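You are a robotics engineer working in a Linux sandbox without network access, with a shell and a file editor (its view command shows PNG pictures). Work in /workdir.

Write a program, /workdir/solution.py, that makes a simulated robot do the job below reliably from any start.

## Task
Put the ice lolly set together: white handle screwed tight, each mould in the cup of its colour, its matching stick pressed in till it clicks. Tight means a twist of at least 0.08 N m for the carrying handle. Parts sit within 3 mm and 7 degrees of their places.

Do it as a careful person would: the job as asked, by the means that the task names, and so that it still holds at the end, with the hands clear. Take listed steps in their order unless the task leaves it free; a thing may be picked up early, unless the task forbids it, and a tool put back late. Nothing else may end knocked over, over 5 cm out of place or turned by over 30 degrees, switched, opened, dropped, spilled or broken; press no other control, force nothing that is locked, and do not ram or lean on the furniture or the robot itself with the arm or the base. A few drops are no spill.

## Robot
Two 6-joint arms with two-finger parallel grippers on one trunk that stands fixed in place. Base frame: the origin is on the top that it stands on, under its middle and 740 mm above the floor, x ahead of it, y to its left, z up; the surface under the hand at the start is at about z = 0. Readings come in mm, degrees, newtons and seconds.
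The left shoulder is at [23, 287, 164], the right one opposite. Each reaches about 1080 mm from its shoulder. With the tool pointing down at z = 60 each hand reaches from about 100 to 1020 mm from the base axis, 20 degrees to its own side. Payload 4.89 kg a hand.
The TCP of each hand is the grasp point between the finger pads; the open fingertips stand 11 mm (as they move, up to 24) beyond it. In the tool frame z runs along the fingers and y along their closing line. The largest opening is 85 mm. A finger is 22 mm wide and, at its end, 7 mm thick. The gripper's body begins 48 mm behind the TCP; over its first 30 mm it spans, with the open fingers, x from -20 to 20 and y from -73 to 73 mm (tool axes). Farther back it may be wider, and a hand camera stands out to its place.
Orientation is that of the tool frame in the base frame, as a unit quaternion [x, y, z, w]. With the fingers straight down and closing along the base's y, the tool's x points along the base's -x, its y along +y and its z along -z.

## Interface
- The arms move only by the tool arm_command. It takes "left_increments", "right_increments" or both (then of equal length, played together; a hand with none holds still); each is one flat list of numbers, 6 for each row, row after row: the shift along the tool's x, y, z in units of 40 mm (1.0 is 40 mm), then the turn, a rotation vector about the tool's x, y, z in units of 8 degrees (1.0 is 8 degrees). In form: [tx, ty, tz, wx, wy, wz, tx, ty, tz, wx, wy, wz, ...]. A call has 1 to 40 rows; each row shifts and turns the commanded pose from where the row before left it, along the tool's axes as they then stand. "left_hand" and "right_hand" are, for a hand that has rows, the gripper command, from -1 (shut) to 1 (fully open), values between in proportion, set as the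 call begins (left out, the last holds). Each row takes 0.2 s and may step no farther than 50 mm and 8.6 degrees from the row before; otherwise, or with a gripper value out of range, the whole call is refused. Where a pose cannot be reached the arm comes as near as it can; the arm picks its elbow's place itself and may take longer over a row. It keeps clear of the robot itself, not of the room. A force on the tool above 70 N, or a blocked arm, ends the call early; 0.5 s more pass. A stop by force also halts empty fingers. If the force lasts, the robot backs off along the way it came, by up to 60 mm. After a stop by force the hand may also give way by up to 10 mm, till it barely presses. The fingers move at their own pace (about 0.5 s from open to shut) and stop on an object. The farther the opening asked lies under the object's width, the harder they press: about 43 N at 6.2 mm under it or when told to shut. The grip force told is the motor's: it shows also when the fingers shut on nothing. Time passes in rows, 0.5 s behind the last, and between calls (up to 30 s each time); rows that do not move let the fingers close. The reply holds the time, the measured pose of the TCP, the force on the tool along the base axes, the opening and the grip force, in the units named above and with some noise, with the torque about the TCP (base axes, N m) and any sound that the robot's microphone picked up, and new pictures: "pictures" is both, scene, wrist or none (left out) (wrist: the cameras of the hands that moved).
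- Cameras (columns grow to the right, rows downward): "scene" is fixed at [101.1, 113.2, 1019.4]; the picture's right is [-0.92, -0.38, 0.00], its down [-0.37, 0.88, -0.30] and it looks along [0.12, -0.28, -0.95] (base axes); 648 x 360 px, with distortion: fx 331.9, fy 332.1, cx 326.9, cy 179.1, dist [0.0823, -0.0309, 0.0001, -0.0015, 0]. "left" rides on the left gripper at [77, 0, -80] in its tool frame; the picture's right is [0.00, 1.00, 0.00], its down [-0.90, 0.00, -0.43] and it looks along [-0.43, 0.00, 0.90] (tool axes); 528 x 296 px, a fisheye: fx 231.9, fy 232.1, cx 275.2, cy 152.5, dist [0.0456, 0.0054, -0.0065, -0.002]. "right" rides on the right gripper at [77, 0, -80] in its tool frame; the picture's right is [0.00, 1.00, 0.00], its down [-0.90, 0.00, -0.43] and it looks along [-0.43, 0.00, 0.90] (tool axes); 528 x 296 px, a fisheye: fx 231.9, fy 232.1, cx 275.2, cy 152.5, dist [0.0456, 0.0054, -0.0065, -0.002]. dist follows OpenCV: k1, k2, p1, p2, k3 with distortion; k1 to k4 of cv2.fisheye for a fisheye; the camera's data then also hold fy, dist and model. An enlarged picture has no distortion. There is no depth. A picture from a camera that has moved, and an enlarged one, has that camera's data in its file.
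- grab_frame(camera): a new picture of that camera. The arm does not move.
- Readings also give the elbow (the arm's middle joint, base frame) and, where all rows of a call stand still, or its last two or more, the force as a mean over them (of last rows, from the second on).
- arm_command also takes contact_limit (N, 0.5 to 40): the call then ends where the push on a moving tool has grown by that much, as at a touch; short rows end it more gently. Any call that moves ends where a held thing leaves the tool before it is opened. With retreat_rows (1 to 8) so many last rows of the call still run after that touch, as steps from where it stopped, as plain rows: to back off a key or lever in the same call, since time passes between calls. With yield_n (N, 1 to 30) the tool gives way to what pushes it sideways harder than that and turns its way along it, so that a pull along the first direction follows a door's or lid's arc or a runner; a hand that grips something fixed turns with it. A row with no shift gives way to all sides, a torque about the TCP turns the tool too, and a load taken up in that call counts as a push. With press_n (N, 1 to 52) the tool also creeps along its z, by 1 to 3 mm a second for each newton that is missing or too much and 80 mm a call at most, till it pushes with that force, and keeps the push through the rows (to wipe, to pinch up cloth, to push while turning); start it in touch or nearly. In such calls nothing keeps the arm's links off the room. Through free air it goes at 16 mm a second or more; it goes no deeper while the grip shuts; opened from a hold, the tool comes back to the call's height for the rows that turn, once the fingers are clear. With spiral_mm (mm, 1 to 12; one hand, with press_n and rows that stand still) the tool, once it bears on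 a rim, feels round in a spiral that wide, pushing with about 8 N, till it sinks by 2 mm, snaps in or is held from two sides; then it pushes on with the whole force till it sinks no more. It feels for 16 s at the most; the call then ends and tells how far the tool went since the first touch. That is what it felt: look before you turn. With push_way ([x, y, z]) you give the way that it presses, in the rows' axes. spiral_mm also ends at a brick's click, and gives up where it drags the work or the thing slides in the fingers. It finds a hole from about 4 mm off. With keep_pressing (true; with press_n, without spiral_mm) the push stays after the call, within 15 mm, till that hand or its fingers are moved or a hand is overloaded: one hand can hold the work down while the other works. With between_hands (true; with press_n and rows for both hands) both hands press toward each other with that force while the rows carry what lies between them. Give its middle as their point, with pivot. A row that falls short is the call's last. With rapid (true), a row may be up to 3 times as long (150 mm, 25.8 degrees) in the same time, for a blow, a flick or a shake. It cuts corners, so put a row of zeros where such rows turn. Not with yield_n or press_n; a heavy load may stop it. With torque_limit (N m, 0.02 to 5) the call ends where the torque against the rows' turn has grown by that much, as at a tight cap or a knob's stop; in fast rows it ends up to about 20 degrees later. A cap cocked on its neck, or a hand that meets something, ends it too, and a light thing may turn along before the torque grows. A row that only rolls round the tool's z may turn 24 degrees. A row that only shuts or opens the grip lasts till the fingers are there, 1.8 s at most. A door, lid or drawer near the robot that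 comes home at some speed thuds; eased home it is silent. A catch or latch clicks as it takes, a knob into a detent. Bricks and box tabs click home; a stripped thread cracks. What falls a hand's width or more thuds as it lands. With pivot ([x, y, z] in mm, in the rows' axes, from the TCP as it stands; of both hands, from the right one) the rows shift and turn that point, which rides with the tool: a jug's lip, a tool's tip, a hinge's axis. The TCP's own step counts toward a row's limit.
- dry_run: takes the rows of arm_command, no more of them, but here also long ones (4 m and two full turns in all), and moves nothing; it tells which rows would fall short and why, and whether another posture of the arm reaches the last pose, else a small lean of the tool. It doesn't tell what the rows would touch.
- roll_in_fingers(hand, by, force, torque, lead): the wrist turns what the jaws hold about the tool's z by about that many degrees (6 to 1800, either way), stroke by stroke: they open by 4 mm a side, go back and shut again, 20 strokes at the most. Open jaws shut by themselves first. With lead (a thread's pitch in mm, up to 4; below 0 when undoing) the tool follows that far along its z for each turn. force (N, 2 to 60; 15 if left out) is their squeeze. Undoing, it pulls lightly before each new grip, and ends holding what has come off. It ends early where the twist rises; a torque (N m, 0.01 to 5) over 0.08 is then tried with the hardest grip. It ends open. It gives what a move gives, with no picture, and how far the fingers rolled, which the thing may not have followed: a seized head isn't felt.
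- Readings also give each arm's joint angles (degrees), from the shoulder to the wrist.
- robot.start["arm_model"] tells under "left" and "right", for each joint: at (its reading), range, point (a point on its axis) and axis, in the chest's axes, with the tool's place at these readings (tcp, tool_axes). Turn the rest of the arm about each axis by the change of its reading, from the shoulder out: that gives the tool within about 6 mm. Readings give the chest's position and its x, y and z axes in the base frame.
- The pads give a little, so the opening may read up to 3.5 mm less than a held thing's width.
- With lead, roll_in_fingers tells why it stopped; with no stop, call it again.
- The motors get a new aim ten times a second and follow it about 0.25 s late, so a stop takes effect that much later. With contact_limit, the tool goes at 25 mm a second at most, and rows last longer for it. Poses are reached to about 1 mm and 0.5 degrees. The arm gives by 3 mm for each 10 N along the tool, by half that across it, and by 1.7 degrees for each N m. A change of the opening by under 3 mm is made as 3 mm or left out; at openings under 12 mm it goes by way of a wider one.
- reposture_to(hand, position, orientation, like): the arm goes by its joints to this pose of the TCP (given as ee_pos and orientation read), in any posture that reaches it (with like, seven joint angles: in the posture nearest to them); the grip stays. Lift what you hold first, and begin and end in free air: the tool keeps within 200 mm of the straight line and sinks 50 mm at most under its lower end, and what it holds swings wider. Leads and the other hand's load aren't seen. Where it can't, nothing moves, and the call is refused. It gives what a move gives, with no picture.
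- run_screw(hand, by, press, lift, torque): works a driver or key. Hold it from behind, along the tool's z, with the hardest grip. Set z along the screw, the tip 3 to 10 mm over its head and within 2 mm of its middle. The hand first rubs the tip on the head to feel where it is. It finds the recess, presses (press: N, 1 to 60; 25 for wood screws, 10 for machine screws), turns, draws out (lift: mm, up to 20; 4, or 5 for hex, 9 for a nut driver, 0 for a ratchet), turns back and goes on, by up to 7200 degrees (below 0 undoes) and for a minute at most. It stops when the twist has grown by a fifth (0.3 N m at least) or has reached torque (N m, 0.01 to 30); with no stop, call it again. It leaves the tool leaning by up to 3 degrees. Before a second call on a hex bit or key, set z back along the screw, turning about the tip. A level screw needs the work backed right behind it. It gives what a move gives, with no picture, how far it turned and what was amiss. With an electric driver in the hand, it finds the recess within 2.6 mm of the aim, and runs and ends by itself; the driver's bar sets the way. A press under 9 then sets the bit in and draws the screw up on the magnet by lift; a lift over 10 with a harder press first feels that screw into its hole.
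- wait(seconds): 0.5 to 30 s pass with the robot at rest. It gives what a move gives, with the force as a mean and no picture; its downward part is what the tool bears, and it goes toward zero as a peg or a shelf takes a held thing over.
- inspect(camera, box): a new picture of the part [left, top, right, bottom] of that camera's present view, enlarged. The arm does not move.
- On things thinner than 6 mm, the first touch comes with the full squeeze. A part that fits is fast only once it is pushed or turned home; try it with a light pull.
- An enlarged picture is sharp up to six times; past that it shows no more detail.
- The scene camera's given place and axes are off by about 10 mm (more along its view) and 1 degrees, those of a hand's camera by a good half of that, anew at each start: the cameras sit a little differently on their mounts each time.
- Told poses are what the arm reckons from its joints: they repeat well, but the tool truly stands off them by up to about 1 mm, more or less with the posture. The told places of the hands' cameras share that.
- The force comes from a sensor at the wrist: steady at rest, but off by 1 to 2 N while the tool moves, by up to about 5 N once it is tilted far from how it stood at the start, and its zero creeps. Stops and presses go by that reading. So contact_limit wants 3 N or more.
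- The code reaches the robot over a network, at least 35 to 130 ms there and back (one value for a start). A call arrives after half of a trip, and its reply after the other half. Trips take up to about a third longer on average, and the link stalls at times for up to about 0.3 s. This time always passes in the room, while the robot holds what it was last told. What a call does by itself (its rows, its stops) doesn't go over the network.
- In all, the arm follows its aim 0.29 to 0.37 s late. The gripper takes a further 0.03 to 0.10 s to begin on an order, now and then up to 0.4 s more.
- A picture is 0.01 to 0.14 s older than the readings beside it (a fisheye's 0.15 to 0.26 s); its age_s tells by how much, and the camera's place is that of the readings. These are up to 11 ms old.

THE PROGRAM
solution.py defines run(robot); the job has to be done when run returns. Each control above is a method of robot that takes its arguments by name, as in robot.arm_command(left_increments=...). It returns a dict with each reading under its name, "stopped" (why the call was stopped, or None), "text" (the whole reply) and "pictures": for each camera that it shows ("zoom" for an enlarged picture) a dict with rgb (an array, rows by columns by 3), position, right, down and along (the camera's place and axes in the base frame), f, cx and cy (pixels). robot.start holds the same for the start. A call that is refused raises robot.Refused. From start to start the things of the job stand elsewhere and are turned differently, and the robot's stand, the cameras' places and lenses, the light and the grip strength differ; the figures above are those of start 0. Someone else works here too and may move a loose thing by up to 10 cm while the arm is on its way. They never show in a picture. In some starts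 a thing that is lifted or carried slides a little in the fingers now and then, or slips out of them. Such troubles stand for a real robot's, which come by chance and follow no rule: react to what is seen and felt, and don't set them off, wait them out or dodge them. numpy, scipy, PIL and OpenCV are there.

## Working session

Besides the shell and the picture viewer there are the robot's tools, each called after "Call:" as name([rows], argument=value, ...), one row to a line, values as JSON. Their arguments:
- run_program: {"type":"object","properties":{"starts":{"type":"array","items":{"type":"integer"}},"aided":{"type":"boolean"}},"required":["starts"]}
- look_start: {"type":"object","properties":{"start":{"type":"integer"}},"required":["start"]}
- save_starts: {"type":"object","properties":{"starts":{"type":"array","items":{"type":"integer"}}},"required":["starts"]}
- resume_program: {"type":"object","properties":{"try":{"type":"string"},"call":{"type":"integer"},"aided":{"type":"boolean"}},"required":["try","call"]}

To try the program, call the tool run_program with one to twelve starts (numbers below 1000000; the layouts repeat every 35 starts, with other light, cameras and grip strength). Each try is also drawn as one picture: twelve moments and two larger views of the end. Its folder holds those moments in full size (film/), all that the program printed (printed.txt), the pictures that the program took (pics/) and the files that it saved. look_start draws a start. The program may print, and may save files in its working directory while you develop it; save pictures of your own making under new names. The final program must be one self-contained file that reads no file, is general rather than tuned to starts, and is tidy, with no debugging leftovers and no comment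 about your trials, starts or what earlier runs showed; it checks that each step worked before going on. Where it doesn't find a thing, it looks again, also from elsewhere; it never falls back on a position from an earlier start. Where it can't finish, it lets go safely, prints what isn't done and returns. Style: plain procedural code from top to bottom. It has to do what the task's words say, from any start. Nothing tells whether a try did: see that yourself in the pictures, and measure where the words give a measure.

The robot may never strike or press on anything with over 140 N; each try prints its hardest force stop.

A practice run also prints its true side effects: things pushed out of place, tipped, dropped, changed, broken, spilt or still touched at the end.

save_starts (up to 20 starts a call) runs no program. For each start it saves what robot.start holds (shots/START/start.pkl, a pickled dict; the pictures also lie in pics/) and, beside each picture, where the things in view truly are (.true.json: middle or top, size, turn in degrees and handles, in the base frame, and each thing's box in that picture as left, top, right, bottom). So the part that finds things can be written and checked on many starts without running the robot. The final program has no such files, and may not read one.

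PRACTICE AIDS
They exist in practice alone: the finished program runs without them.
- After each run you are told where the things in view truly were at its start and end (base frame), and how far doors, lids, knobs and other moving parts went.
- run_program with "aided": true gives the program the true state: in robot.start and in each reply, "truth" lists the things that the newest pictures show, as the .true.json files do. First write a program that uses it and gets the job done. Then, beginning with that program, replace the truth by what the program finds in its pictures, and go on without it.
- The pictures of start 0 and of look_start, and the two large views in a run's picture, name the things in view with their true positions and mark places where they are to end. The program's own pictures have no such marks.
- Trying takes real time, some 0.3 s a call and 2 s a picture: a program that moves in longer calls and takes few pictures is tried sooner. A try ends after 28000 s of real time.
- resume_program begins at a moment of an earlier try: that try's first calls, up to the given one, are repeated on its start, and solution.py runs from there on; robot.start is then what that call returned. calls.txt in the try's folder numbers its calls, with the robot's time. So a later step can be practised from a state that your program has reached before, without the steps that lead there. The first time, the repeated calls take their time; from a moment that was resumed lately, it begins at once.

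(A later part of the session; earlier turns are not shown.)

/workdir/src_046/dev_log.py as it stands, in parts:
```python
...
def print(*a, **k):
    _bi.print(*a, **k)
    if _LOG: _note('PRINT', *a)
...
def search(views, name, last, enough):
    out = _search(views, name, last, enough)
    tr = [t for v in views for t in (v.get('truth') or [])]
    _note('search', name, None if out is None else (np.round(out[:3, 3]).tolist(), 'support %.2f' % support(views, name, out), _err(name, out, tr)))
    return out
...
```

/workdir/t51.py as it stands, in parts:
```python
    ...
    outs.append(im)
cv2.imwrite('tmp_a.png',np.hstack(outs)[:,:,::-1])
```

Call:
run_program(starts=[318,320,321,322,323,324,325,326,327,328,329,330])

```text
start 318: the program ran to its end; ended at 872 s after 440 calls; force stops 0; side effects: none; picture: runs/046_start318/film.png
truly, at the start (base frame, mm): lolly stand middle [300.0, 15.0, 19.0], turned -90.0 degrees; yellow lolly mould middle [233.0, 202.0, 41.0], turned -41.0 degrees; green lolly mould middle [230.0, 353.0, 41.0], turned 45.0 degrees; orange lolly mould middle [89.0, 192.0, 41.0], turned 29.0 degrees; pink lolly mould middle [320.0, 187.0, 41.0], turned 113.0 degrees; blue lolly mould middle [423.0, 47.0, 41.0], turned 86.0 degrees; purple lolly mould middle [427.0, -49.0, 41.0], turned 108.0 degrees; carrying handle middle [409.0, 203.0, 16.0], turned -70.0 degrees; yellow lolly stick middle [457.0, -166.0, 24.0], turned -75.0 degrees; green lolly stick middle [149.0, -29.0, 23.0], turned 108.0 degrees; orange lolly stick middle [165.0, 74.0, 24.0], turned 56.0 degrees; pink lolly stick middle [472.0, -300.0, 24.0], turned -49.0 degrees; blue lolly stick middle [213.0, -344.0, 24.0], turned -64.0 degrees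; purple lolly stick middle [150.0, -148.0, 23.0], turned -83.0 degrees; leaflet middle [614.0, 18.0, 133.0], turned -90.0 degrees; stick holder middle [310.0, -200.0, 31.0], turned -90.0 degrees
truly, at the end (base frame, mm): lolly stand middle [299.0, 15.0, 19.0], turned -92.0 degrees; yellow lolly mould middle [297.0, -44.0, 49.0], turned -77.0 degrees; green lolly mould middle [351.0, -17.0, 49.0], turned 65.0 degrees; orange lolly mould middle [353.0, 43.0, 49.0], turned 171.0 degrees; pink lolly mould middle [302.0, 76.0, 49.0], turned -90.0 degrees; blue lolly mould middle [248.0, 47.0, 49.0], turned 16.0 degrees; purple lolly mould middle [246.0, -12.0, 49.0], turned 103.0 degrees; carrying handle middle [299.0, 15.0, 86.0], turned -32.0 degrees; yellow lolly stick middle [297.0, -44.0, 85.0], turned 88.0 degrees; green lolly stick middle [351.0, -17.0, 85.0], turned -92.0 degrees; orange lolly stick middle [353.0, 43.0, 85.0], turned -92.0 degrees; pink lolly stick middle [302.0, 76.0, 85.0], turned 88.0 degrees; blue lolly stick middle [248.0, 47.0, 85.0], turned 88.0 degrees; purple lolly stick middle [246.0, -12.0, 85.0], turned 88.0 degrees; stick holder middle [310.0, -200.0, 31.0], turned -90.0 degrees; small lemon half middle [350.0, 410.0, 18.0], turned -90.0 degrees
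The set is put together.

start 320: the program ran to its end; ended at 991 s after 489 calls; force stops 0; side effects: none; picture: runs/046_start320/film.png
truly, at the start (base frame, mm): lolly stand middle [300.0, -35.0, 19.0], turned -90.0 degrees; yellow lolly mould middle [450.0, -19.0, 41.0], turned 10.0 degrees; green lolly mould middle [143.0, 165.0, 41.0], turned -103.0 degrees; orange lolly mould middle [172.0, 316.0, 41.0], turned 104.0 degrees; pink lolly mould middle [129.0, -88.0, 41.0], turned 100.0 degrees; blue lolly mould middle [156.0, 22.0, 41.0], turned -103.0 degrees; purple lolly mould middle [390.0, 190.0, 41.0], turned -165.0 degrees; carrying handle middle [309.0, 120.0, 16.0], turned -12.0 degrees; yellow lolly stick middle [318.0, -370.0, 24.0], turned -169.0 degrees; green lolly stick middle [259.0, -357.0, 24.0], turned -2.0 degrees; orange lolly stick middle [467.0, -266.0, 23.0], turned -133.0 degrees; pink lolly stick middle [470.0, -347.0, 24.0], turned -62.0 degrees; blue lolly stick middle [440.0, -143.0, 23.0], turned -43.0 degrees; purple lolly stick middle [144.0, -265.0, 24.0], turned -38.0 degrees; leaflet middle [613.0, -45.0, 133.0], turned -91.0 degrees; small lemon half middle [350.0, 360.0, 18.0], turned -90.0 degrees
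truly, at the end (base frame, mm): lolly stand middle [301.0, -36.0, 19.0], turned -91.0 degrees; yellow lolly mould middle [300.0, -96.0, 49.0], turned -157.0 degrees; green lolly mould middle [352.0, -67.0, 49.0], turned -62.0 degrees; orange lolly mould middle [354.0, -7.0, 49.0], turned -177.0 degrees; pink lolly mould middle [302.0, 24.0, 49.0], turned 20.0 degrees; blue lolly mould middle [250.0, -5.0, 49.0], turned -38.0 degrees; purple lolly mould middle [248.0, -64.0, 49.0], turned 84.0 degrees; carrying handle middle [301.0, -36.0, 86.0], turned -36.0 degrees; yellow lolly stick middle [300.0, -96.0, 85.0], turned 89.0 degrees; green lolly stick middle [352.0, -67.0, 85.0], turned -91.0 degrees; orange lolly stick middle [354.0, -7.0, 85.0], turned 89.0 degrees; pink lolly stick middle [302.0, 24.0, 85.0], turned -91.0 degrees; blue lolly stick middle [250.0, -5.0, 85.0], turned -91.0 degrees; purple lolly stick middle [248.0, -64.0, 85.0], turned -91.0 degrees; stick holder middle [310.0, -250.0, 31.0], turned -90.0 degrees; small lemon half middle [350.0, 360.0, 18.0], turned -90.0 degrees
white handle: the left hand did not arrive (stopped in row 29 (left hand): the held thing left the tool; the commanded pose is now the measured one)
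The set is put together.

start 321: the program ran to its end; ended at 1395 s after 633 calls; force stops 0; side effects: none; picture: runs/046_start321/film.png
truly, at the start (base frame, mm): lolly stand middle [300.0, 15.0, 19.0], turned -90.0 degrees; yellow lolly mould middle [433.0, 273.0, 41.0], turned 180.0 degrees; green lolly mould middle [428.0, 23.0, 41.0], turned 177.0 degrees; orange lolly mould middle [249.0, 357.0, 41.0], turned 103.0 degrees; pink lolly mould middle [243.0, 157.0, 41.0], turned -161.0 degrees; blue lolly mould middle [170.0, 103.0, 41.0], turned 24.0 degrees; purple lolly mould middle [335.0, 217.0, 41.0], turned -67.0 degrees; carrying handle middle [437.0, 109.0, 16.0], turned 33.0 degrees; yellow lolly stick middle [364.0, -154.0, 57.0], turned -96.0 degrees; green lolly stick middle [342.0, -290.0, 24.0], turned 121.0 degrees; orange lolly stick middle [229.0, -324.0, 23.0], turned 61.0 degrees; pink lolly stick middle [357.0, -226.0, 57.0], turned -96.0 degrees; blue lolly stick middle [167.0, -38.0, 23.0], turned -120.0 degrees; purple lolly stick middle [118.0, -210.0, 24.0], turned -155.0 degrees; leaflet middle [609.0, 15.0, 133.0], turned -90.0 degrees; small lemon half middle [350.0, 410.0, 18.0], turned -90.0 degrees
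truly, at the end (base frame, mm): lolly stand middle [302.0, 60.0, 19.0], turned -62.0 degrees; yellow lolly mould middle [329.0, 7.0, 49.0], turned -60.0 degrees; green lolly mould middle [362.0, 58.0, 49.0], turned 170.0 degrees; orange lolly mould middle [333.0, 110.0, 49.0], turned 88.0 degrees; pink lolly mould middle [274.0, 113.0, 49.0], turned -167.0 degrees; blue lolly mould middle [241.0, 62.0, 49.0], turned 77.0 degrees; purple lolly mould middle [269.0, 9.0, 49.0], turned -5.0 degrees; carrying handle middle [302.0, 60.0, 86.0], turned 36.0 degrees; yellow lolly stick middle [329.0, 7.0, 85.0], turned 117.0 degrees; green lolly stick middle [362.0, 58.0, 85.0], turned 124.0 degrees; orange lolly stick middle [333.0, 110.0, 85.0], turned -63.0 degrees; pink lolly stick middle [274.0, 113.0, 85.0], turned -61.0 degrees; blue lolly stick middle [241.0, 62.0, 85.0], turned -63.0 degrees; purple lolly stick middle [269.0, 9.0, 85.0], turned 118.0 degrees; small lemon half middle [350.0, 410.0, 18.0], turned -90.0 degrees; stick holder middle [289.0, -183.0, 31.0], turned -96.0 degrees
white handle: the white handle is not where it was
orange stick: the right hand did not arrive (stopped in row 10 (right hand): the held thing left the tool; the commanded pose is now the measured one)
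orange stick: the orange stick is not fast yet
orange stick: the stand is not where it was
orange stick: the orange stick has to be taken anew
orange stick: the orange stick is not where it was
The set is put together.

start 322: the program ran to its end; ended at 1114 s after 539 calls; force stops 0; side effects: none; picture: runs/046_start322/film.png
truly, at the start (base frame, mm): lolly stand middle [301.0, -48.0, 19.0], turned -88.0 degrees; yellow lolly mould middle [344.0, 203.0, 41.0], turned 72.0 degrees; green lolly mould middle [155.0, 107.0, 41.0], turned -105.0 degrees; orange lolly mould middle [372.0, 266.0, 41.0], turned 91.0 degrees; pink lolly mould middle [336.0, 85.0, 41.0], turned -93.0 degrees; blue lolly mould middle [96.0, 14.0, 41.0], turned -133.0 degrees; purple lolly mould middle [83.0, 122.0, 41.0], turned 5.0 degrees; carrying handle middle [464.0, 75.0, 16.0], turned 72.0 degrees; yellow lolly stick middle [228.0, -376.0, 24.0], turned -111.0 degrees; green lolly stick middle [238.0, -286.0, 57.0], turned -90.0 degrees; orange lolly stick middle [167.0, -155.0, 24.0], turned -93.0 degrees; pink lolly stick middle [312.0, -362.0, 24.0], turned 78.0 degrees; blue lolly stick middle [458.0, -195.0, 24.0], turned 146.0 degrees; purple lolly stick middle [130.0, -258.0, 24.0], turned -157.0 degrees; leaflet middle [613.0, -52.0, 133.0], turned -90.0 degrees; stick holder middle [310.0, -250.0, 31.0], turned -90.0 degrees
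truly, at the end (base frame, mm): lolly stand middle [302.0, -49.0, 19.0], turned -88.0 degrees; yellow lolly mould middle [304.0, -109.0, 49.0], turned -19.0 degrees; green lolly mould middle [355.0, -77.0, 49.0], turned -61.0 degrees; orange lolly mould middle [353.0, -17.0, 49.0], turned 144.0 degrees; pink lolly mould middle [300.0, 11.0, 49.0], turned 47.0 degrees; blue lolly mould middle [248.0, -20.0, 49.0], turned -11.0 degrees; purple lolly mould middle [251.0, -80.0, 49.0], turned -69.0 degrees; carrying handle middle [302.0, -49.0, 86.0], turned 85.0 degrees; yellow lolly stick middle [304.0, -109.0, 85.0], turned -88.0 degrees; green lolly stick middle [355.0, -77.0, 85.0], turned -88.0 degrees; orange lolly stick middle [353.0, -17.0, 85.0], turned 92.0 degrees; pink lolly stick middle [300.0, 11.0, 85.0], turned 92.0 degrees; blue lolly stick middle [248.0, -20.0, 85.0], turned -88.0 degrees; purple lolly stick middle [251.0, -80.0, 85.0], turned 92.0 degrees; stick holder middle [310.0, -250.0, 31.0], turned -90.0 degrees; small lemon half middle [350.0, 360.0, 18.0], turned -90.0 degrees
white handle: the white handle is not where it was
orange mould: the right hand missed the orange mould
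pink stick: the left hand did not arrive (stopped in row 9 (left hand): the held thing left the tool; the commanded pose is now the measured one)
The set is put together.

start 323: the program ran to its end; ended at 1016 s after 518 calls; force stops 0; side effects: none; picture: runs/046_start323/film.png
truly, at the start (base frame, mm): lolly stand middle [269.0, -20.0, 19.0], turned 89.0 degrees; yellow lolly mould middle [414.0, 50.0, 41.0], turned 174.0 degrees; green lolly mould middle [230.0, 216.0, 41.0], turned -112.0 degrees; orange lolly mould middle [151.0, 304.0, 41.0], turned -167.0 degrees; pink lolly mould middle [414.0, -74.0, 41.0], turned -48.0 degrees; blue lolly mould middle [429.0, 257.0, 41.0], turned -26.0 degrees; purple lolly mould middle [157.0, 147.0, 41.0], turned -12.0 degrees; carrying handle middle [317.0, 131.0, 16.0], turned -10.0 degrees; yellow lolly stick middle [463.0, -218.0, 23.0], turned 133.0 degrees; green lolly stick middle [377.0, -344.0, 24.0], turned -89.0 degrees; orange lolly stick middle [442.0, 110.0, 24.0], turned -1.0 degrees; pink lolly stick middle [154.0, -222.0, 24.0], turned -140.0 degrees; blue lolly stick middle [475.0, -143.0, 24.0], turned -89.0 degrees; purple lolly stick middle [238.0, -164.0, 57.0], turned -90.0 degrees; leaflet middle [609.0, 15.0, 133.0], turned -90.0 degrees; stick holder middle [310.0, -200.0, 31.0], turned -90.0 degrees
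truly, at the end (base frame, mm): lolly stand middle [269.0, -21.0, 19.0], turned 90.0 degrees; yellow lolly mould middle [269.0, 39.0, 49.0], turned 162.0 degrees; green lolly mould middle [218.0, 9.0, 49.0], turned 5.0 degrees; orange lolly mould middle [217.0, -50.0, 49.0], turned 78.0 degrees; pink lolly mould middle [270.0, -81.0, 49.0], turned 135.0 degrees; blue lolly mould middle [321.0, -52.0, 49.0], turned -92.0 degrees; purple lolly mould middle [321.0, 8.0, 49.0], turned 8.0 degrees; carrying handle middle [269.0, -21.0, 86.0], turned -43.0 degrees; yellow lolly stick middle [269.0, 39.0, 85.0], turned -90.0 degrees; green lolly stick middle [218.0, 9.0, 85.0], turned -91.0 degrees; orange lolly stick middle [217.0, -50.0, 85.0], turned 91.0 degrees; pink lolly stick middle [270.0, -81.0, 85.0], turned 90.0 degrees; blue lolly stick middle [321.0, -52.0, 85.0], turned 90.0 degrees; purple lolly stick middle [321.0, 8.0, 85.0], turned -112.0 degrees; stick holder middle [310.0, -200.0, 31.0], turned -90.0 degrees; small lemon half middle [350.0, 410.0, 18.0], turned -90.0 degrees
white handle: the white handle has left the left hand
orange mould: the orange mould is not where it was
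blue stick: the right hand did not arrive (stopped in row 12 (right hand): the held thing left the tool; the commanded pose is now the measured one)
The set is put together.

start 324: the program ran to its end; ended at 930 s after 450 calls; force stops 0; side effects: none; picture: runs/046_start324/film.png
truly, at the start (base frame, mm): lolly stand middle [205.0, -2.0, 19.0], turned 86.0 degrees; yellow lolly mould middle [428.0, 179.0, 41.0], turned -103.0 degrees; green lolly mould middle [317.0, 132.0, 41.0], turned 164.0 degrees; orange lolly mould middle [164.0, 228.0, 41.0], turned -89.0 degrees; pink lolly mould middle [253.0, 173.0, 41.0], turned -19.0 degrees; blue lolly mould middle [453.0, -7.0, 41.0], turned -104.0 degrees; purple lolly mould middle [270.0, 252.0, 41.0], turned 64.0 degrees; carrying handle middle [458.0, -141.0, 16.0], turned -127.0 degrees; yellow lolly stick middle [469.0, -216.0, 24.0], turned 1.0 degrees; green lolly stick middle [372.0, 25.0, 24.0], turned 117.0 degrees; orange lolly stick middle [365.0, -98.0, 24.0], turned 157.0 degrees; pink lolly stick middle [260.0, -374.0, 23.0], turned -78.0 degrees; blue lolly stick middle [343.0, -406.0, 24.0], turned -92.0 degrees; purple lolly stick middle [447.0, -372.0, 24.0], turned -88.0 degrees; leaflet middle [609.0, -35.0, 133.0], turned -90.0 degrees; stick holder middle [310.0, -250.0, 31.0], turned -90.0 degrees
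truly, at the end (base frame, mm): lolly stand middle [205.0, -3.0, 19.0], turned 87.0 degrees; yellow lolly mould middle [209.0, 58.0, 49.0], turned 37.0 degrees; green lolly mould middle [154.0, 29.0, 49.0], turned 37.0 degrees; orange lolly mould middle [151.0, -30.0, 49.0], turned -166.0 degrees; pink lolly mould middle [203.0, -62.0, 49.0], turned -23.0 degrees; blue lolly mould middle [255.0, -35.0, 49.0], turned -137.0 degrees; purple lolly mould middle [259.0, 24.0, 49.0], turned 153.0 degrees; carrying handle middle [205.0, -3.0, 86.0], turned -3.0 degrees; yellow lolly stick middle [209.0, 58.0, 85.0], turned 87.0 degrees; green lolly stick middle [154.0, 29.0, 85.0], turned 87.0 degrees; orange lolly stick middle [151.0, -30.0, 85.0], turned 87.0 degrees; pink lolly stick middle [203.0, -62.0, 85.0], turned -93.0 degrees; blue lolly stick middle [255.0, -35.0, 85.0], turned 87.0 degrees; purple lolly stick middle [259.0, 24.0, 85.0], turned -92.0 degrees; stick holder middle [310.0, -250.0, 31.0], turned -90.0 degrees; small lemon half middle [350.0, 360.0, 18.0], turned -90.0 degrees
The set is put together.

start 325: the program ran to its end; ended at 1044 s after 518 calls; force stops 0; side effects: none; picture: runs/046_start325/film.png
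truly, at the start (base frame, mm): lolly stand middle [199.0, -47.0, 19.0], turned -107.0 degrees; yellow lolly mould middle [138.0, 108.0, 41.0], turned -146.0 degrees; green lolly mould middle [380.0, 100.0, 41.0], turned 43.0 degrees; orange lolly mould middle [158.0, 271.0, 41.0], turned 92.0 degrees; pink lolly mould middle [421.0, 166.0, 41.0], turned 163.0 degrees; blue lolly mould middle [397.0, 266.0, 41.0], turned 15.0 degrees; purple lolly mould middle [447.0, -133.0, 41.0], turned -108.0 degrees; carrying handle middle [276.0, 211.0, 16.0], turned -147.0 degrees; yellow lolly stick middle [162.0, -265.0, 24.0], turned -54.0 degrees; green lolly stick middle [338.0, -361.0, 24.0], turned 134.0 degrees; orange lolly stick middle [204.0, -369.0, 24.0], turned -142.0 degrees; pink lolly stick middle [461.0, -55.0, 23.0], turned 72.0 degrees; blue lolly stick middle [371.0, -29.0, 24.0], turned -69.0 degrees; purple lolly stick middle [463.0, -246.0, 24.0], turned -77.0 degrees; leaflet middle [617.0, -29.0, 133.0], turned -91.0 degrees; small lemon half middle [350.0, 360.0, 18.0], turned -90.0 degrees
truly, at the end (base frame, mm): lolly stand middle [199.0, -46.0, 19.0], turned -107.0 degrees; yellow lolly mould middle [181.0, -103.0, 49.0], turned -73.0 degrees; green lolly mould middle [240.0, -90.0, 49.0], turned 170.0 degrees; orange lolly mould middle [258.0, -33.0, 49.0], turned -121.0 degrees; pink lolly mould middle [217.0, 11.0, 49.0], turned 31.0 degrees; blue lolly mould middle [158.0, -3.0, 49.0], turned -57.0 degrees; purple lolly mould middle [140.0, -59.0, 49.0], turned 22.0 degrees; carrying handle middle [199.0, -46.0, 86.0], turned -47.0 degrees; yellow lolly stick middle [181.0, -103.0, 85.0], turned -107.0 degrees; green lolly stick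 middle [240.0, -90.0, 85.0], turned 73.0 degrees; orange lolly stick middle [258.0, -33.0, 85.0], turned 73.0 degrees; pink lolly stick middle [217.0, 11.0, 85.0], turned 73.0 degrees; blue lolly stick middle [158.0, -3.0, 85.0], turned -107.0 degrees; purple lolly stick middle [140.0, -59.0, 85.0], turned -108.0 degrees; stick holder middle [310.0, -250.0, 31.0], turned -90.0 degrees; small lemon half middle [350.0, 360.0, 18.0], turned -90.0 degrees
orange mould: the left hand did not arrive (stopped in row 11 (left hand): the held thing left the tool; the commanded pose is now the measured one)
blue stick: the right hand did not arrive (stopped in row 27 (right hand): the held thing left the tool; the commanded pose is now the measured one)
The set is put together.

start 326: the program ran to its end; ended at 812 s after 434 calls; force stops 0; side effects: none; picture: runs/046_start326/film.png
truly, at the start (base frame, mm): lolly stand middle [258.0, -57.0, 19.0], turned -7.0 degrees; yellow lolly mould middle [445.0, -14.0, 41.0], turned 25.0 degrees; green lolly mould middle [371.0, 139.0, 41.0], turned 61.0 degrees; orange lolly mould middle [79.0, 37.0, 41.0], turned -81.0 degrees; pink lolly mould middle [274.0, 217.0, 41.0], turned 147.0 degrees; blue lolly mould middle [448.0, 132.0, 41.0], turned 47.0 degrees; purple lolly mould middle [230.0, 85.0, 41.0], turned 112.0 degrees; carrying handle middle [401.0, 271.0, 16.0], turned 17.0 degrees; yellow lolly stick middle [274.0, -362.0, 24.0], turned -9.0 degrees; green lolly stick middle [238.0, -286.0, 57.0], turned -90.0 degrees; orange lolly stick middle [420.0, -97.0, 23.0], turned -134.0 degrees; pink lolly stick middle [121.0, -213.0, 24.0], turned 144.0 degrees; blue lolly stick middle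 [461.0, -215.0, 24.0], turned -164.0 degrees; purple lolly stick middle [486.0, -301.0, 24.0], turned -41.0 degrees; leaflet middle [609.0, -35.0, 133.0], turned -90.0 degrees; stick holder middle [310.0, -250.0, 31.0], turned -90.0 degrees
truly, at the end (base frame, mm): lolly stand middle [258.0, -56.0, 19.0], turned -8.0 degrees; yellow lolly mould middle [318.0, -64.0, 49.0], turned -109.0 degrees; green lolly mould middle [296.0, -9.0, 49.0], turned -28.0 degrees; orange lolly mould middle [236.0, 0.0, 49.0], turned 29.0 degrees; pink lolly mould middle [199.0, -49.0, 49.0], turned 173.0 degrees; blue lolly mould middle [222.0, -104.0, 49.0], turned 133.0 degrees; purple lolly mould middle [281.0, -112.0, 49.0], turned -96.0 degrees; carrying handle middle [258.0, -56.0, 86.0], turned 96.0 degrees; yellow lolly stick middle [318.0, -64.0, 85.0], turned 173.0 degrees; green lolly stick middle [296.0, -9.0, 85.0], turned 172.0 degrees; orange lolly stick middle [236.0, 0.0, 85.0], turned 172.0 degrees; pink lolly stick middle [199.0, -49.0, 85.0], turned -7.0 degrees; blue lolly stick middle [222.0, -104.0, 85.0], turned -7.0 degrees; purple lolly stick middle [281.0, -112.0, 85.0], turned -8.0 degrees; stick holder middle [310.0, -250.0, 31.0], turned -90.0 degrees; small lemon half middle [350.0, 360.0, 18.0], turned -90.0 degrees
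The set is put together.

start 327: the program ran to its end; ended at 926 s after 469 calls; force stops 0; side effects: none; picture: runs/046_start327/film.png
truly, at the start (base frame, mm): lolly stand middle [232.0, -6.0, 19.0], turned -89.0 degrees; yellow lolly mould middle [249.0, 311.0, 41.0], turned 64.0 degrees; green lolly mould middle [278.0, 155.0, 41.0], turned -35.0 degrees; orange lolly mould middle [80.0, 195.0, 41.0], turned 45.0 degrees; pink lolly mould middle [346.0, 200.0, 41.0], turned 125.0 degrees; blue lolly mould middle [182.0, 224.0, 41.0], turned -23.0 degrees; purple lolly mould middle [426.0, 290.0, 41.0], turned 6.0 degrees; carrying handle middle [383.0, -58.0, 16.0], turned -89.0 degrees; yellow lolly stick middle [70.0, -187.0, 24.0], turned -135.0 degrees; green lolly stick middle [404.0, -276.0, 24.0], turned -165.0 degrees; orange lolly stick middle [91.0, -263.0, 24.0], turned 120.0 degrees; pink lolly stick middle [271.0, -342.0, 24.0], turned -61.0 degrees; blue lolly stick middle [185.0, -327.0, 23.0], turned -148.0 degrees; purple lolly stick middle [188.0, -164.0, 57.0], turned -90.0 degrees; leaflet middle [553.0, -32.0, 133.0], turned -88.0 degrees; small lemon half middle [300.0, 410.0, 18.0], turned -90.0 degrees
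truly, at the end (base frame, mm): lolly stand middle [231.0, -7.0, 19.0], turned -87.0 degrees; yellow lolly mould middle [234.0, -67.0, 49.0], turned -19.0 degrees; green lolly mould middle [285.0, -34.0, 49.0], turned -10.0 degrees; orange lolly mould middle [282.0, 26.0, 49.0], turned 153.0 degrees; pink lolly mould middle [229.0, 52.0, 49.0], turned -85.0 degrees; blue lolly mould middle [178.0, 20.0, 49.0], turned 180.0 degrees; purple lolly mould middle [182.0, -39.0, 49.0], turned -117.0 degrees; carrying handle middle [231.0, -7.0, 86.0], turned 19.0 degrees; yellow lolly stick middle [234.0, -67.0, 85.0], turned 93.0 degrees; green lolly stick middle [285.0, -34.0, 85.0], turned 93.0 degrees; orange lolly stick middle [282.0, 26.0, 85.0], turned 93.0 degrees; pink lolly stick middle [229.0, 52.0, 85.0], turned -87.0 degrees; blue lolly stick middle [178.0, 20.0, 85.0], turned 92.0 degrees; purple lolly stick middle [182.0, -39.0, 85.0], turned 92.0 degrees; small lemon half middle [300.0, 410.0, 18.0], turned -90.0 degrees; stick holder middle [260.0, -200.0, 31.0], turned -90.0 degrees
orange stick: the orange stick has to be taken anew
The set is put together.

start 328: the program ran to its end; ended at 956 s after 482 calls; force stops 0; side effects: none; picture: runs/046_start328/film.png
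truly, at the start (base frame, mm): lolly stand middle [190.0, 8.0, 19.0], turned 82.0 degrees; yellow lolly mould middle [142.0, 192.0, 41.0], turned 23.0 degrees; green lolly mould middle [354.0, -87.0, 41.0], turned -102.0 degrees; orange lolly mould middle [370.0, 170.0, 41.0], turned -172.0 degrees; pink lolly mould middle [216.0, 214.0, 41.0], turned -148.0 degrees; blue lolly mould middle [312.0, 201.0, 41.0], turned 6.0 degrees; purple lolly mould middle [348.0, 278.0, 41.0], turned -23.0 degrees; carrying handle middle [153.0, 297.0, 16.0], turned 0.0 degrees; yellow lolly stick middle [446.0, 118.0, 24.0], turned -105.0 degrees; green lolly stick middle [143.0, -159.0, 24.0], turned 97.0 degrees; orange lolly stick middle [212.0, -315.0, 23.0], turned 46.0 degrees; pink lolly stick middle [476.0, -116.0, 23.0], turned -40.0 degrees; blue lolly stick middle [416.0, 14.0, 24.0], turned -147.0 degrees; purple lolly stick middle [462.0, -226.0, 23.0], turned -115.0 degrees; leaflet middle [609.0, 15.0, 133.0], turned -90.0 degrees; small lemon half middle [350.0, 410.0, 18.0], turned -90.0 degrees
truly, at the end (base frame, mm): lolly stand middle [190.0, 7.0, 19.0], turned 80.0 degrees; yellow lolly mould middle [201.0, 66.0, 49.0], turned 108.0 degrees; green lolly mould middle [144.0, 45.0, 49.0], turned -165.0 degrees; orange lolly mould middle [133.0, -14.0, 49.0], turned 40.0 degrees; pink lolly mould middle [180.0, -52.0, 49.0], turned 125.0 degrees; blue lolly mould middle [236.0, -32.0, 49.0], turned -31.0 degrees; purple lolly mould middle [247.0, 27.0, 49.0], turned -30.0 degrees; carrying handle middle [190.0, 7.0, 86.0], turned 132.0 degrees; yellow lolly stick middle [201.0, 66.0, 85.0], turned -100.0 degrees; green lolly stick middle [144.0, 45.0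, 85.0], turned -100.0 degrees; orange lolly stick middle [133.0, -14.0, 85.0], turned -99.0 degrees; pink lolly stick middle [180.0, -52.0, 85.0], turned -100.0 degrees; blue lolly stick middle [236.0, -32.0, 85.0], turned 80.0 degrees; purple lolly stick middle [247.0, 27.0, 85.0], turned 79.0 degrees; stick holder middle [310.0, -200.0, 31.0], turned -90.0 degrees; small lemon half middle [350.0, 410.0, 18.0], turned -90.0 degrees
white handle: the white handle has to be taken anew
The set is put together.

start 329: the program ran to its end; ended at 885 s after 444 calls; force stops 0; side effects: none; picture: runs/046_start329/film.png
truly, at the start (base frame, mm): lolly stand middle [300.0, -35.0, 19.0], turned -90.0 degrees; yellow lolly mould middle [386.0, 244.0, 41.0], turned -88.0 degrees; green lolly mould middle [347.0, 161.0, 41.0], turned -128.0 degrees; orange lolly mould middle [451.0, 111.0, 41.0], turned -91.0 degrees; pink lolly mould middle [270.0, 99.0, 41.0], turned -171.0 degrees; blue lolly mould middle [262.0, 220.0, 41.0], turned -89.0 degrees; purple lolly mould middle [195.0, 119.0, 41.0], turned 63.0 degrees; carrying handle middle [483.0, -97.0, 15.0], turned -20.0 degrees; yellow lolly stick middle [148.0, -49.0, 24.0], turned 113.0 degrees; green lolly stick middle [213.0, -352.0, 24.0], turned 153.0 degrees; orange lolly stick middle [189.0, -145.0, 24.0], turned -12.0 degrees; pink lolly stick middle [355.0, -381.0, 24.0], turned 172.0 degrees; blue lolly stick middle [441.0, -29.0, 23.0], turned 72.0 degrees; purple lolly stick middle [152.0, -225.0, 24.0], turned 56.0 degrees; leaflet middle [613.0, 15.0, 133.0], turned -89.0 degrees; stick holder middle [310.0, -250.0, 31.0], turned -90.0 degrees
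truly, at the end (base frame, mm): lolly stand middle [300.0, -33.0, 19.0], turned -91.0 degrees; yellow lolly mould middle [300.0, -93.0, 49.0], turned 63.0 degrees; green lolly mould middle [353.0, -64.0, 49.0], turned 118.0 degrees; orange lolly mould middle [353.0, -4.0, 49.0], turned -138.0 degrees; pink lolly mould middle [300.0, 27.0, 49.0], turned -147.0 degrees; blue lolly mould middle [248.0, -3.0, 49.0], turned -30.0 degrees; purple lolly mould middle [248.0, -63.0, 49.0], turned -163.0 degrees; carrying handle middle [300.0, -33.0, 86.0], turned 31.0 degrees; yellow lolly stick middle [300.0, -93.0, 85.0], turned 90.0 degrees; green lolly stick middle [353.0, -64.0, 85.0], turned 90.0 degrees; orange lolly stick middle [353.0, -4.0, 85.0], turned 90.0 degrees; pink lolly stick middle [300.0, 27.0, 85.0], turned -90.0 degrees; blue lolly stick middle [248.0, -3.0, 85.0], turned -91.0 degrees; purple lolly stick middle [248.0, -63.0, 85.0], turned -90.0 degrees; stick holder middle [310.0, -250.0, 31.0], turned -90.0 degrees; small lemon half middle [350.0, 360.0, 18.0], turned -90.0 degrees
The set is put together.

start 330: the program ran to its end; ended at 807 s after 432 calls; force stops 0; side effects: none; picture: runs/046_start330/film.png
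truly, at the start (base frame, mm): lolly stand middle [300.0, 15.0, 19.0], turned -90.0 degrees; yellow lolly mould middle [142.0, 10.0, 41.0], turned -44.0 degrees; green lolly mould middle [460.0, 66.0, 41.0], turned -32.0 degrees; orange lolly mould middle [271.0, 204.0, 41.0], turned -43.0 degrees; pink lolly mould middle [307.0, 341.0, 41.0], turned 19.0 degrees; blue lolly mould middle [85.0, 188.0, 41.0], turned 41.0 degrees; purple lolly mould middle [398.0, 150.0, 41.0], turned -45.0 degrees; carrying handle middle [457.0, -85.0, 16.0], turned -139.0 degrees; yellow lolly stick middle [123.0, -135.0, 24.0], turned 164.0 degrees; green lolly stick middle [119.0, -246.0, 24.0], turned 145.0 degrees; orange lolly stick middle [287.0, -157.0, 57.0], turned -89.0 degrees; pink lolly stick middle [456.0, -277.0, 24.0], turned -167.0 degrees; blue lolly stick middle [328.0, -330.0, 23.0], turned 180.0 degrees; purple lolly stick middle [209.0, -343.0, 24.0], turned -71.0 degrees; leaflet middle [615.0, 26.0, 133.0], turned -90.0 degrees; stick holder middle [287.0, -193.0, 31.0], turned -89.0 degrees
truly, at the end (base frame, mm): lolly stand middle [300.0, 15.0, 19.0], turned -93.0 degrees; yellow lolly mould middle [297.0, -45.0, 49.0], turned 3.0 degrees; green lolly mould middle [351.0, -18.0, 49.0], turned -160.0 degrees; orange lolly mould middle [354.0, 41.0, 49.0], turned -123.0 degrees; pink lolly mould middle [303.0, 75.0, 49.0], turned -20.0 degrees; blue lolly mould middle [250.0, 48.0, 49.0], turned 121.0 degrees; purple lolly mould middle [247.0, -12.0, 49.0], turned 45.0 degrees; carrying handle middle [300.0, 15.0, 86.0], turned -168.0 degrees; yellow lolly stick middle [297.0, -45.0, 85.0], turned 87.0 degrees; green lolly stick middle [351.0,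 -18.0, 85.0], turned 87.0 degrees; orange lolly stick middle [354.0, 41.0, 85.0], turned -93.0 degrees; pink lolly stick middle [303.0, 75.0, 85.0], turned -93.0 degrees; blue lolly stick middle [250.0, 48.0, 85.0], turned -92.0 degrees; purple lolly stick middle [247.0, -12.0, 85.0], turned 87.0 degrees; small lemon half middle [350.0, 410.0, 18.0], turned -90.0 degrees; stick holder middle [287.0, -193.0, 31.0], turned -89.0 degrees
The set is put together.
```

View /workdir/runs/046_start321/film.png

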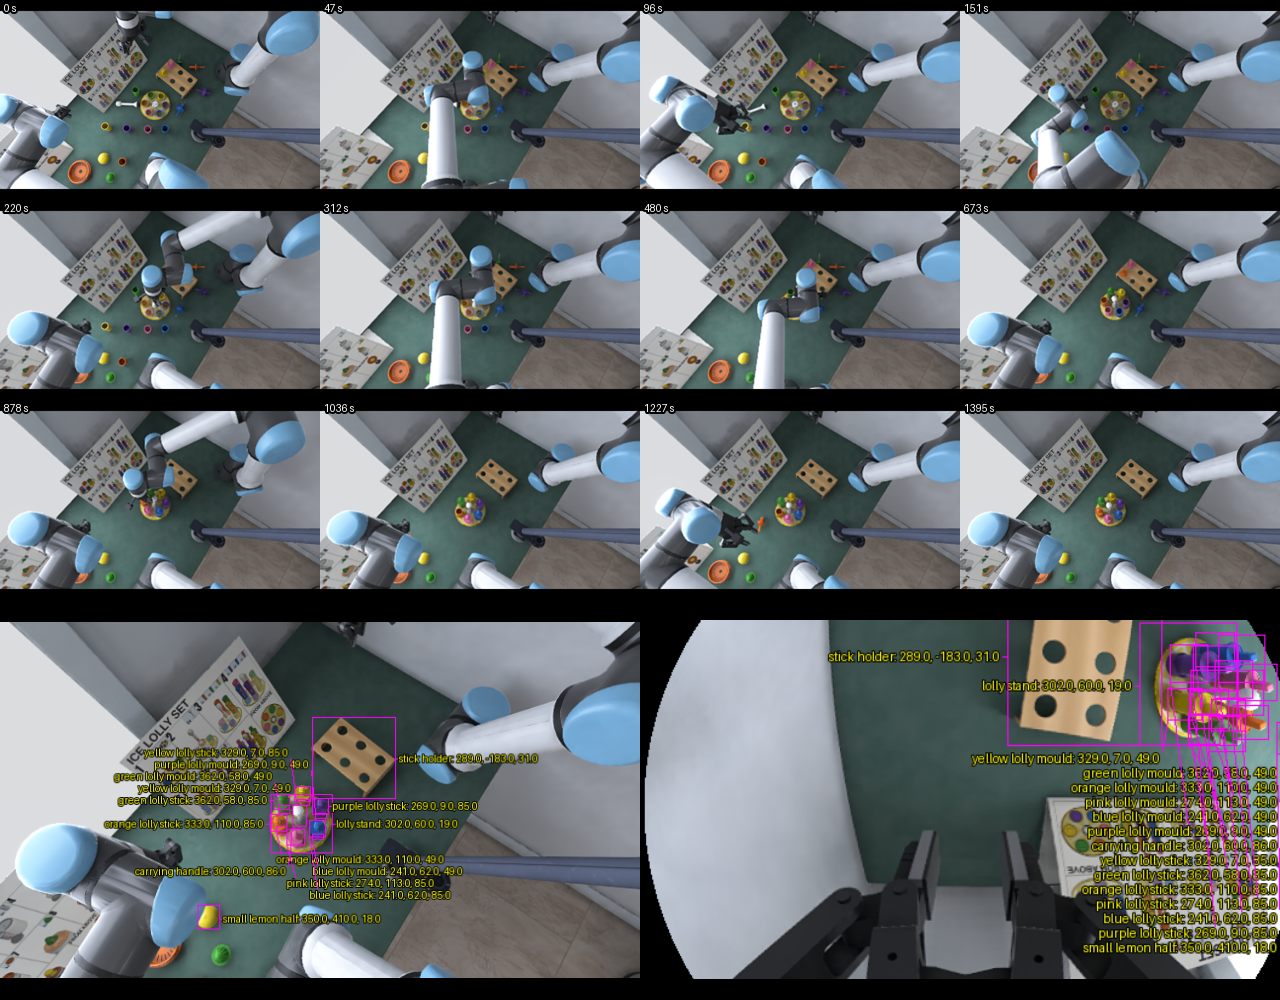

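```bash
cd /workdir; ls runs/046_start321/pics | grep png | sort -n | sed 's/.png//' | tr '\n' ' ' | sed 's/_zoom/z/g; s/_left/l/g; s/_right/r/g'; echo; grep -n "wait" runs/046_start321/calls.txt | tr '\n' ';'
```

```text
000l 000r 000_scene 006r 008r 011r 013r 017l 020l 023l 025l 028z 031z 035z 037z 046z 051l 053l 056l 058l 062r 065r 068r 070r 077z 089z 098z 100z 102z 154z 161z 167z 170z 172z 179z 186z 193z 195z 197z 204z 211z 217z 220z 222z 229z 234z 241z 243z 245z 252z 258z 264z 266z 268z 276z 281z 287z 289z 292z 299z 305z 312z 314z 321z 327z 337z 345z 347z 354z 361z 372r 375r 377r 379r 382l 384l 386l 388l 395z 401z 403z 410z 416z 426z 434z 436z 443z 448z 459z 466z 468z 475z 481z 487z 490z 503r 505r 507r 509r 512l 514l 516l 519l 525z 535z 542z 544z 547l 549l 551l 553l 557r 559r 561r 563r 573l 575l 578l 580l 583r 585r 587r 589r 595z 599r 601r 603r 605r 608l 610l 612l 614l 617l 619l 621l 623l 626r 628r 630r 632r 634r 636r 638r 645z 655z 662z 664z 671z 673r 675r 678r 680r 683l 685l 687l 689l 
36:36 91.5 s wait;327:327 621.9 s wait;451:451 886.3 s wait;494:494 1007.9 s wait;519:519 1077.1 s wait;542:542 1153.4 s wait;
```

```bash
cd /workdir && python - <<'E'
import cv2, numpy as np, glob
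fs=['487_zoom','490_zoom','503_right','509_right','512_left','519_left','525_zoom','535_zoom','542_zoom','544_zoom','549_left','595_zoom']
ts=[]
for f in fs:
    im=cv2.imread(f'runs/046_start321/pics/{f}.png');h,w=im.shape[:2]
    if 'zoom' not in f: im=im[:,116:412]
    h,w=im.shape[:2];s=min(320/w,310/h);im=cv2.resize(im,(int(w*s),int(h*s)))
    t=np.zeros((310,320,3),np.uint8);t[:im.shape[0],:im.shape[1]]=im;cv2.putText(t,f,(4,18),0,0.6,(0,0,255),2);ts.append(t)
cv2.imwrite('tmp_a.png',np.vstack([np.hstack(ts[i:i+4]) for i in range(0,12,4)]))
E
sed -n 430,545p runs/046_start321/calls.txt | awk '{printf "%s %s %s; ", $1,$2,substr($4,1,4)}'
```

```text
430 825.5 arm_; 431 831.2 arm_; 432 833.0 arm_; 433 833.1 insp; 434 834.1 arm_; 435 836.7 arm_; 436 838.2 arm_; 437 839.6 arm_; 438 840.8 arm_; 439 840.9 insp; 440 850.1 arm_; 441 851.3 arm_; 442 851.4 insp; 443 852.9 arm_; 444 854.0 arm_; 445 859.1 arm_; 446 861.5 arm_; 447 878.4 arm_; 448 880.8 arm_; 449 883.3 arm_; 450 884.7 arm_; 451 886.3 wait; 452 887.6 arm_; 453 892.0 arm_; 454 892.1 grab; 455 896.0 arm_; 456 896.1 grab; 457 902.4 arm_; 458 902.5 grab; 459 906.9 arm_; 460 907.0 grab; 461 909.9 arm_; 462 912.2 arm_; 463 912.3 grab; 464 916.4 arm_; 465 916.5 grab; 466 922.9 arm_; 467 923.0 grab; 468 927.1 arm_; 469 927.2 grab; 470 957.6 arm_; 471 957.9 dry_; 472 959.4 arm_; 473 962.1 arm_; 474 963.9 arm_; 475 964.0 insp; 476 965.0 arm_; 477 967.7 arm_; 478 969.3 arm_; 479 972.0 arm_; 480 974.2 arm_; 481 979.6 arm_; 482 983.3 arm_; 483 985.1 arm_; 484 985.2 insp; 485 986.2 arm_; 486 988.7 arm_; 487 990.3 arm_; 488 991.9 arm_; 489 993.5 arm_; 490 997.7 arm_; 491 997.8 insp; 492 1004.7 arm_; 493 1004.8 insp; 494 1007.9 wait; 495 1014.8 arm_; 496 1014.9 grab; 497 1019.1 arm_; 498 1019.2 grab; 499 1025.9 arm_; 500 1026.0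 grab; 501 1030.9 arm_; 502 1031.0 grab; 503 1035.8 arm_; 504 1038.1 arm_; 505 1038.2 grab; 506 1042.2 arm_; 507 1042.3 grab; 508 1048.6 arm_; 509 1048.7 grab; 510 1053.0 arm_; 511 1053.1 grab; 512 1059.5 arm_; 513 1065.8 arm_; 514 1067.2 arm_; 515 1070.5 arm_; 516 1072.1 arm_; 517 1073.5 arm_; 518 1075.5 arm_; 519 1077.1 wait; 520 1082.8 arm_; 521 1082.9 grab; 522 1086.8 arm_; 523 1086.9 grab; 524 1093.2 arm_; 525 1093.3 grab; 526 1097.5 arm_; 527 1097.6 grab; 528 1101.0 arm_; 529 1103.4 arm_; 530 1103.5 grab; 531 1107.4 arm_; 532 1107.5 grab; 533 1113.8 arm_; 534 1114.0 grab; 535 1118.4 arm_; 536 1118.5 grab; 537 1144.4 dry_; 538 1146.0 arm_; 539 1149.8 arm_; 540 1151.6 arm_; 541 1151.7 insp; 542 1153.4 wait; 543 1154.7 arm_; 544 1164.5 arm_; 545 1164.7 grab; 
```

View /workdir/tmp_a.png

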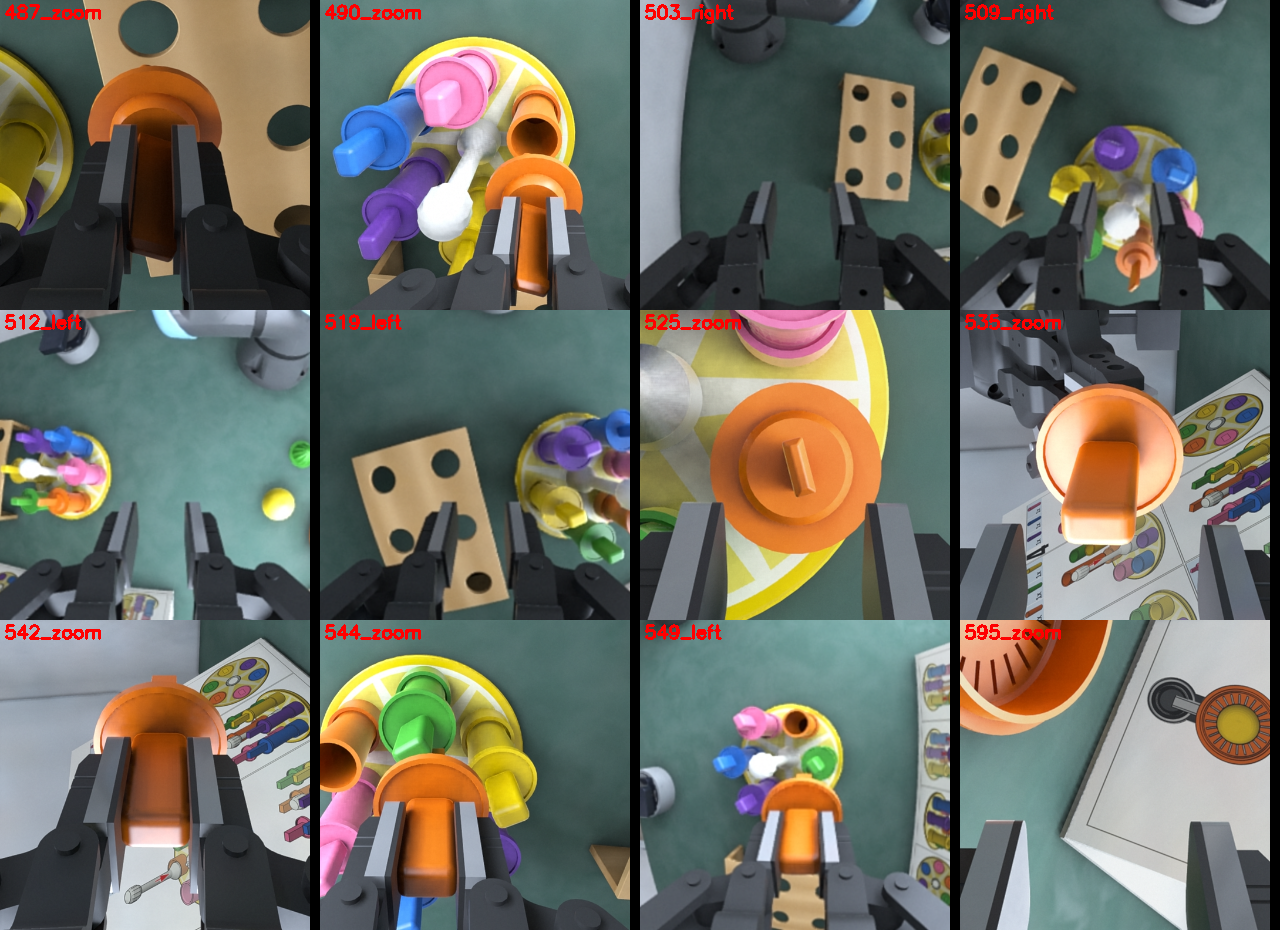

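```bash
cd /workdir; python - <<'E'
import cv2, numpy as np, glob
fs=['459_zoom','466_zoom','468_zoom','475_zoom','481_zoom','372_right','375_right','388_left']
ts=[]
for f in fs:
    im=cv2.imread(f'runs/046_start321/pics/{f}.png');h,w=im.shape[:2]
    if 'zoom' not in f: im=im[:,116:412]
    h,w=im.shape[:2];s=min(280/w,280/h);im=cv2.resize(im,(int(w*s),int(h*s)))
    t=np.zeros((280,280,3),np.uint8);t[:im.shape[0],:im.shape[1]]=im;cv2.putText(t,f,(4,18),0,0.6,(0,0,255),2);ts.append(t)
cv2.imwrite('tmp_a.png',np.vstack([np.hstack(ts[i:i+4]) for i in range(0,8,4)]))
E
python - <<'E'
import glob,re,collections
W=collections.Counter()
for f in glob.glob('/workdir/runs/0[2-4]*/log.txt'):
    part=''
    for l in open(f):
        if '===== assemble' in l: part=l.split()[-1]
        m=re.search(r'set_opening<grip<(\w+).* w([\d.]+) g([\d.]+)',l)
        if m and part=='stick': W[(m[1],round(float(m[2])*2)/2)]+=1
print(sorted(W.items()))
E
```

```text
[(('hand_over', 12.0), 3), (('hand_over', 18.0), 238), (('hand_over', 18.5), 30), (('pick_up', 4.0), 277), (('pick_up', 10.5), 1), (('pick_up', 11.0), 2), (('pick_up', 12.0), 21), (('pick_up', 18.0), 4), (('pick_up', 19.5), 1), (('pick_up', 20.0), 2), (('pick_up', 20.5), 2), (('pick_up', 21.0), 4), (('pick_up', 21.5), 1)]
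```

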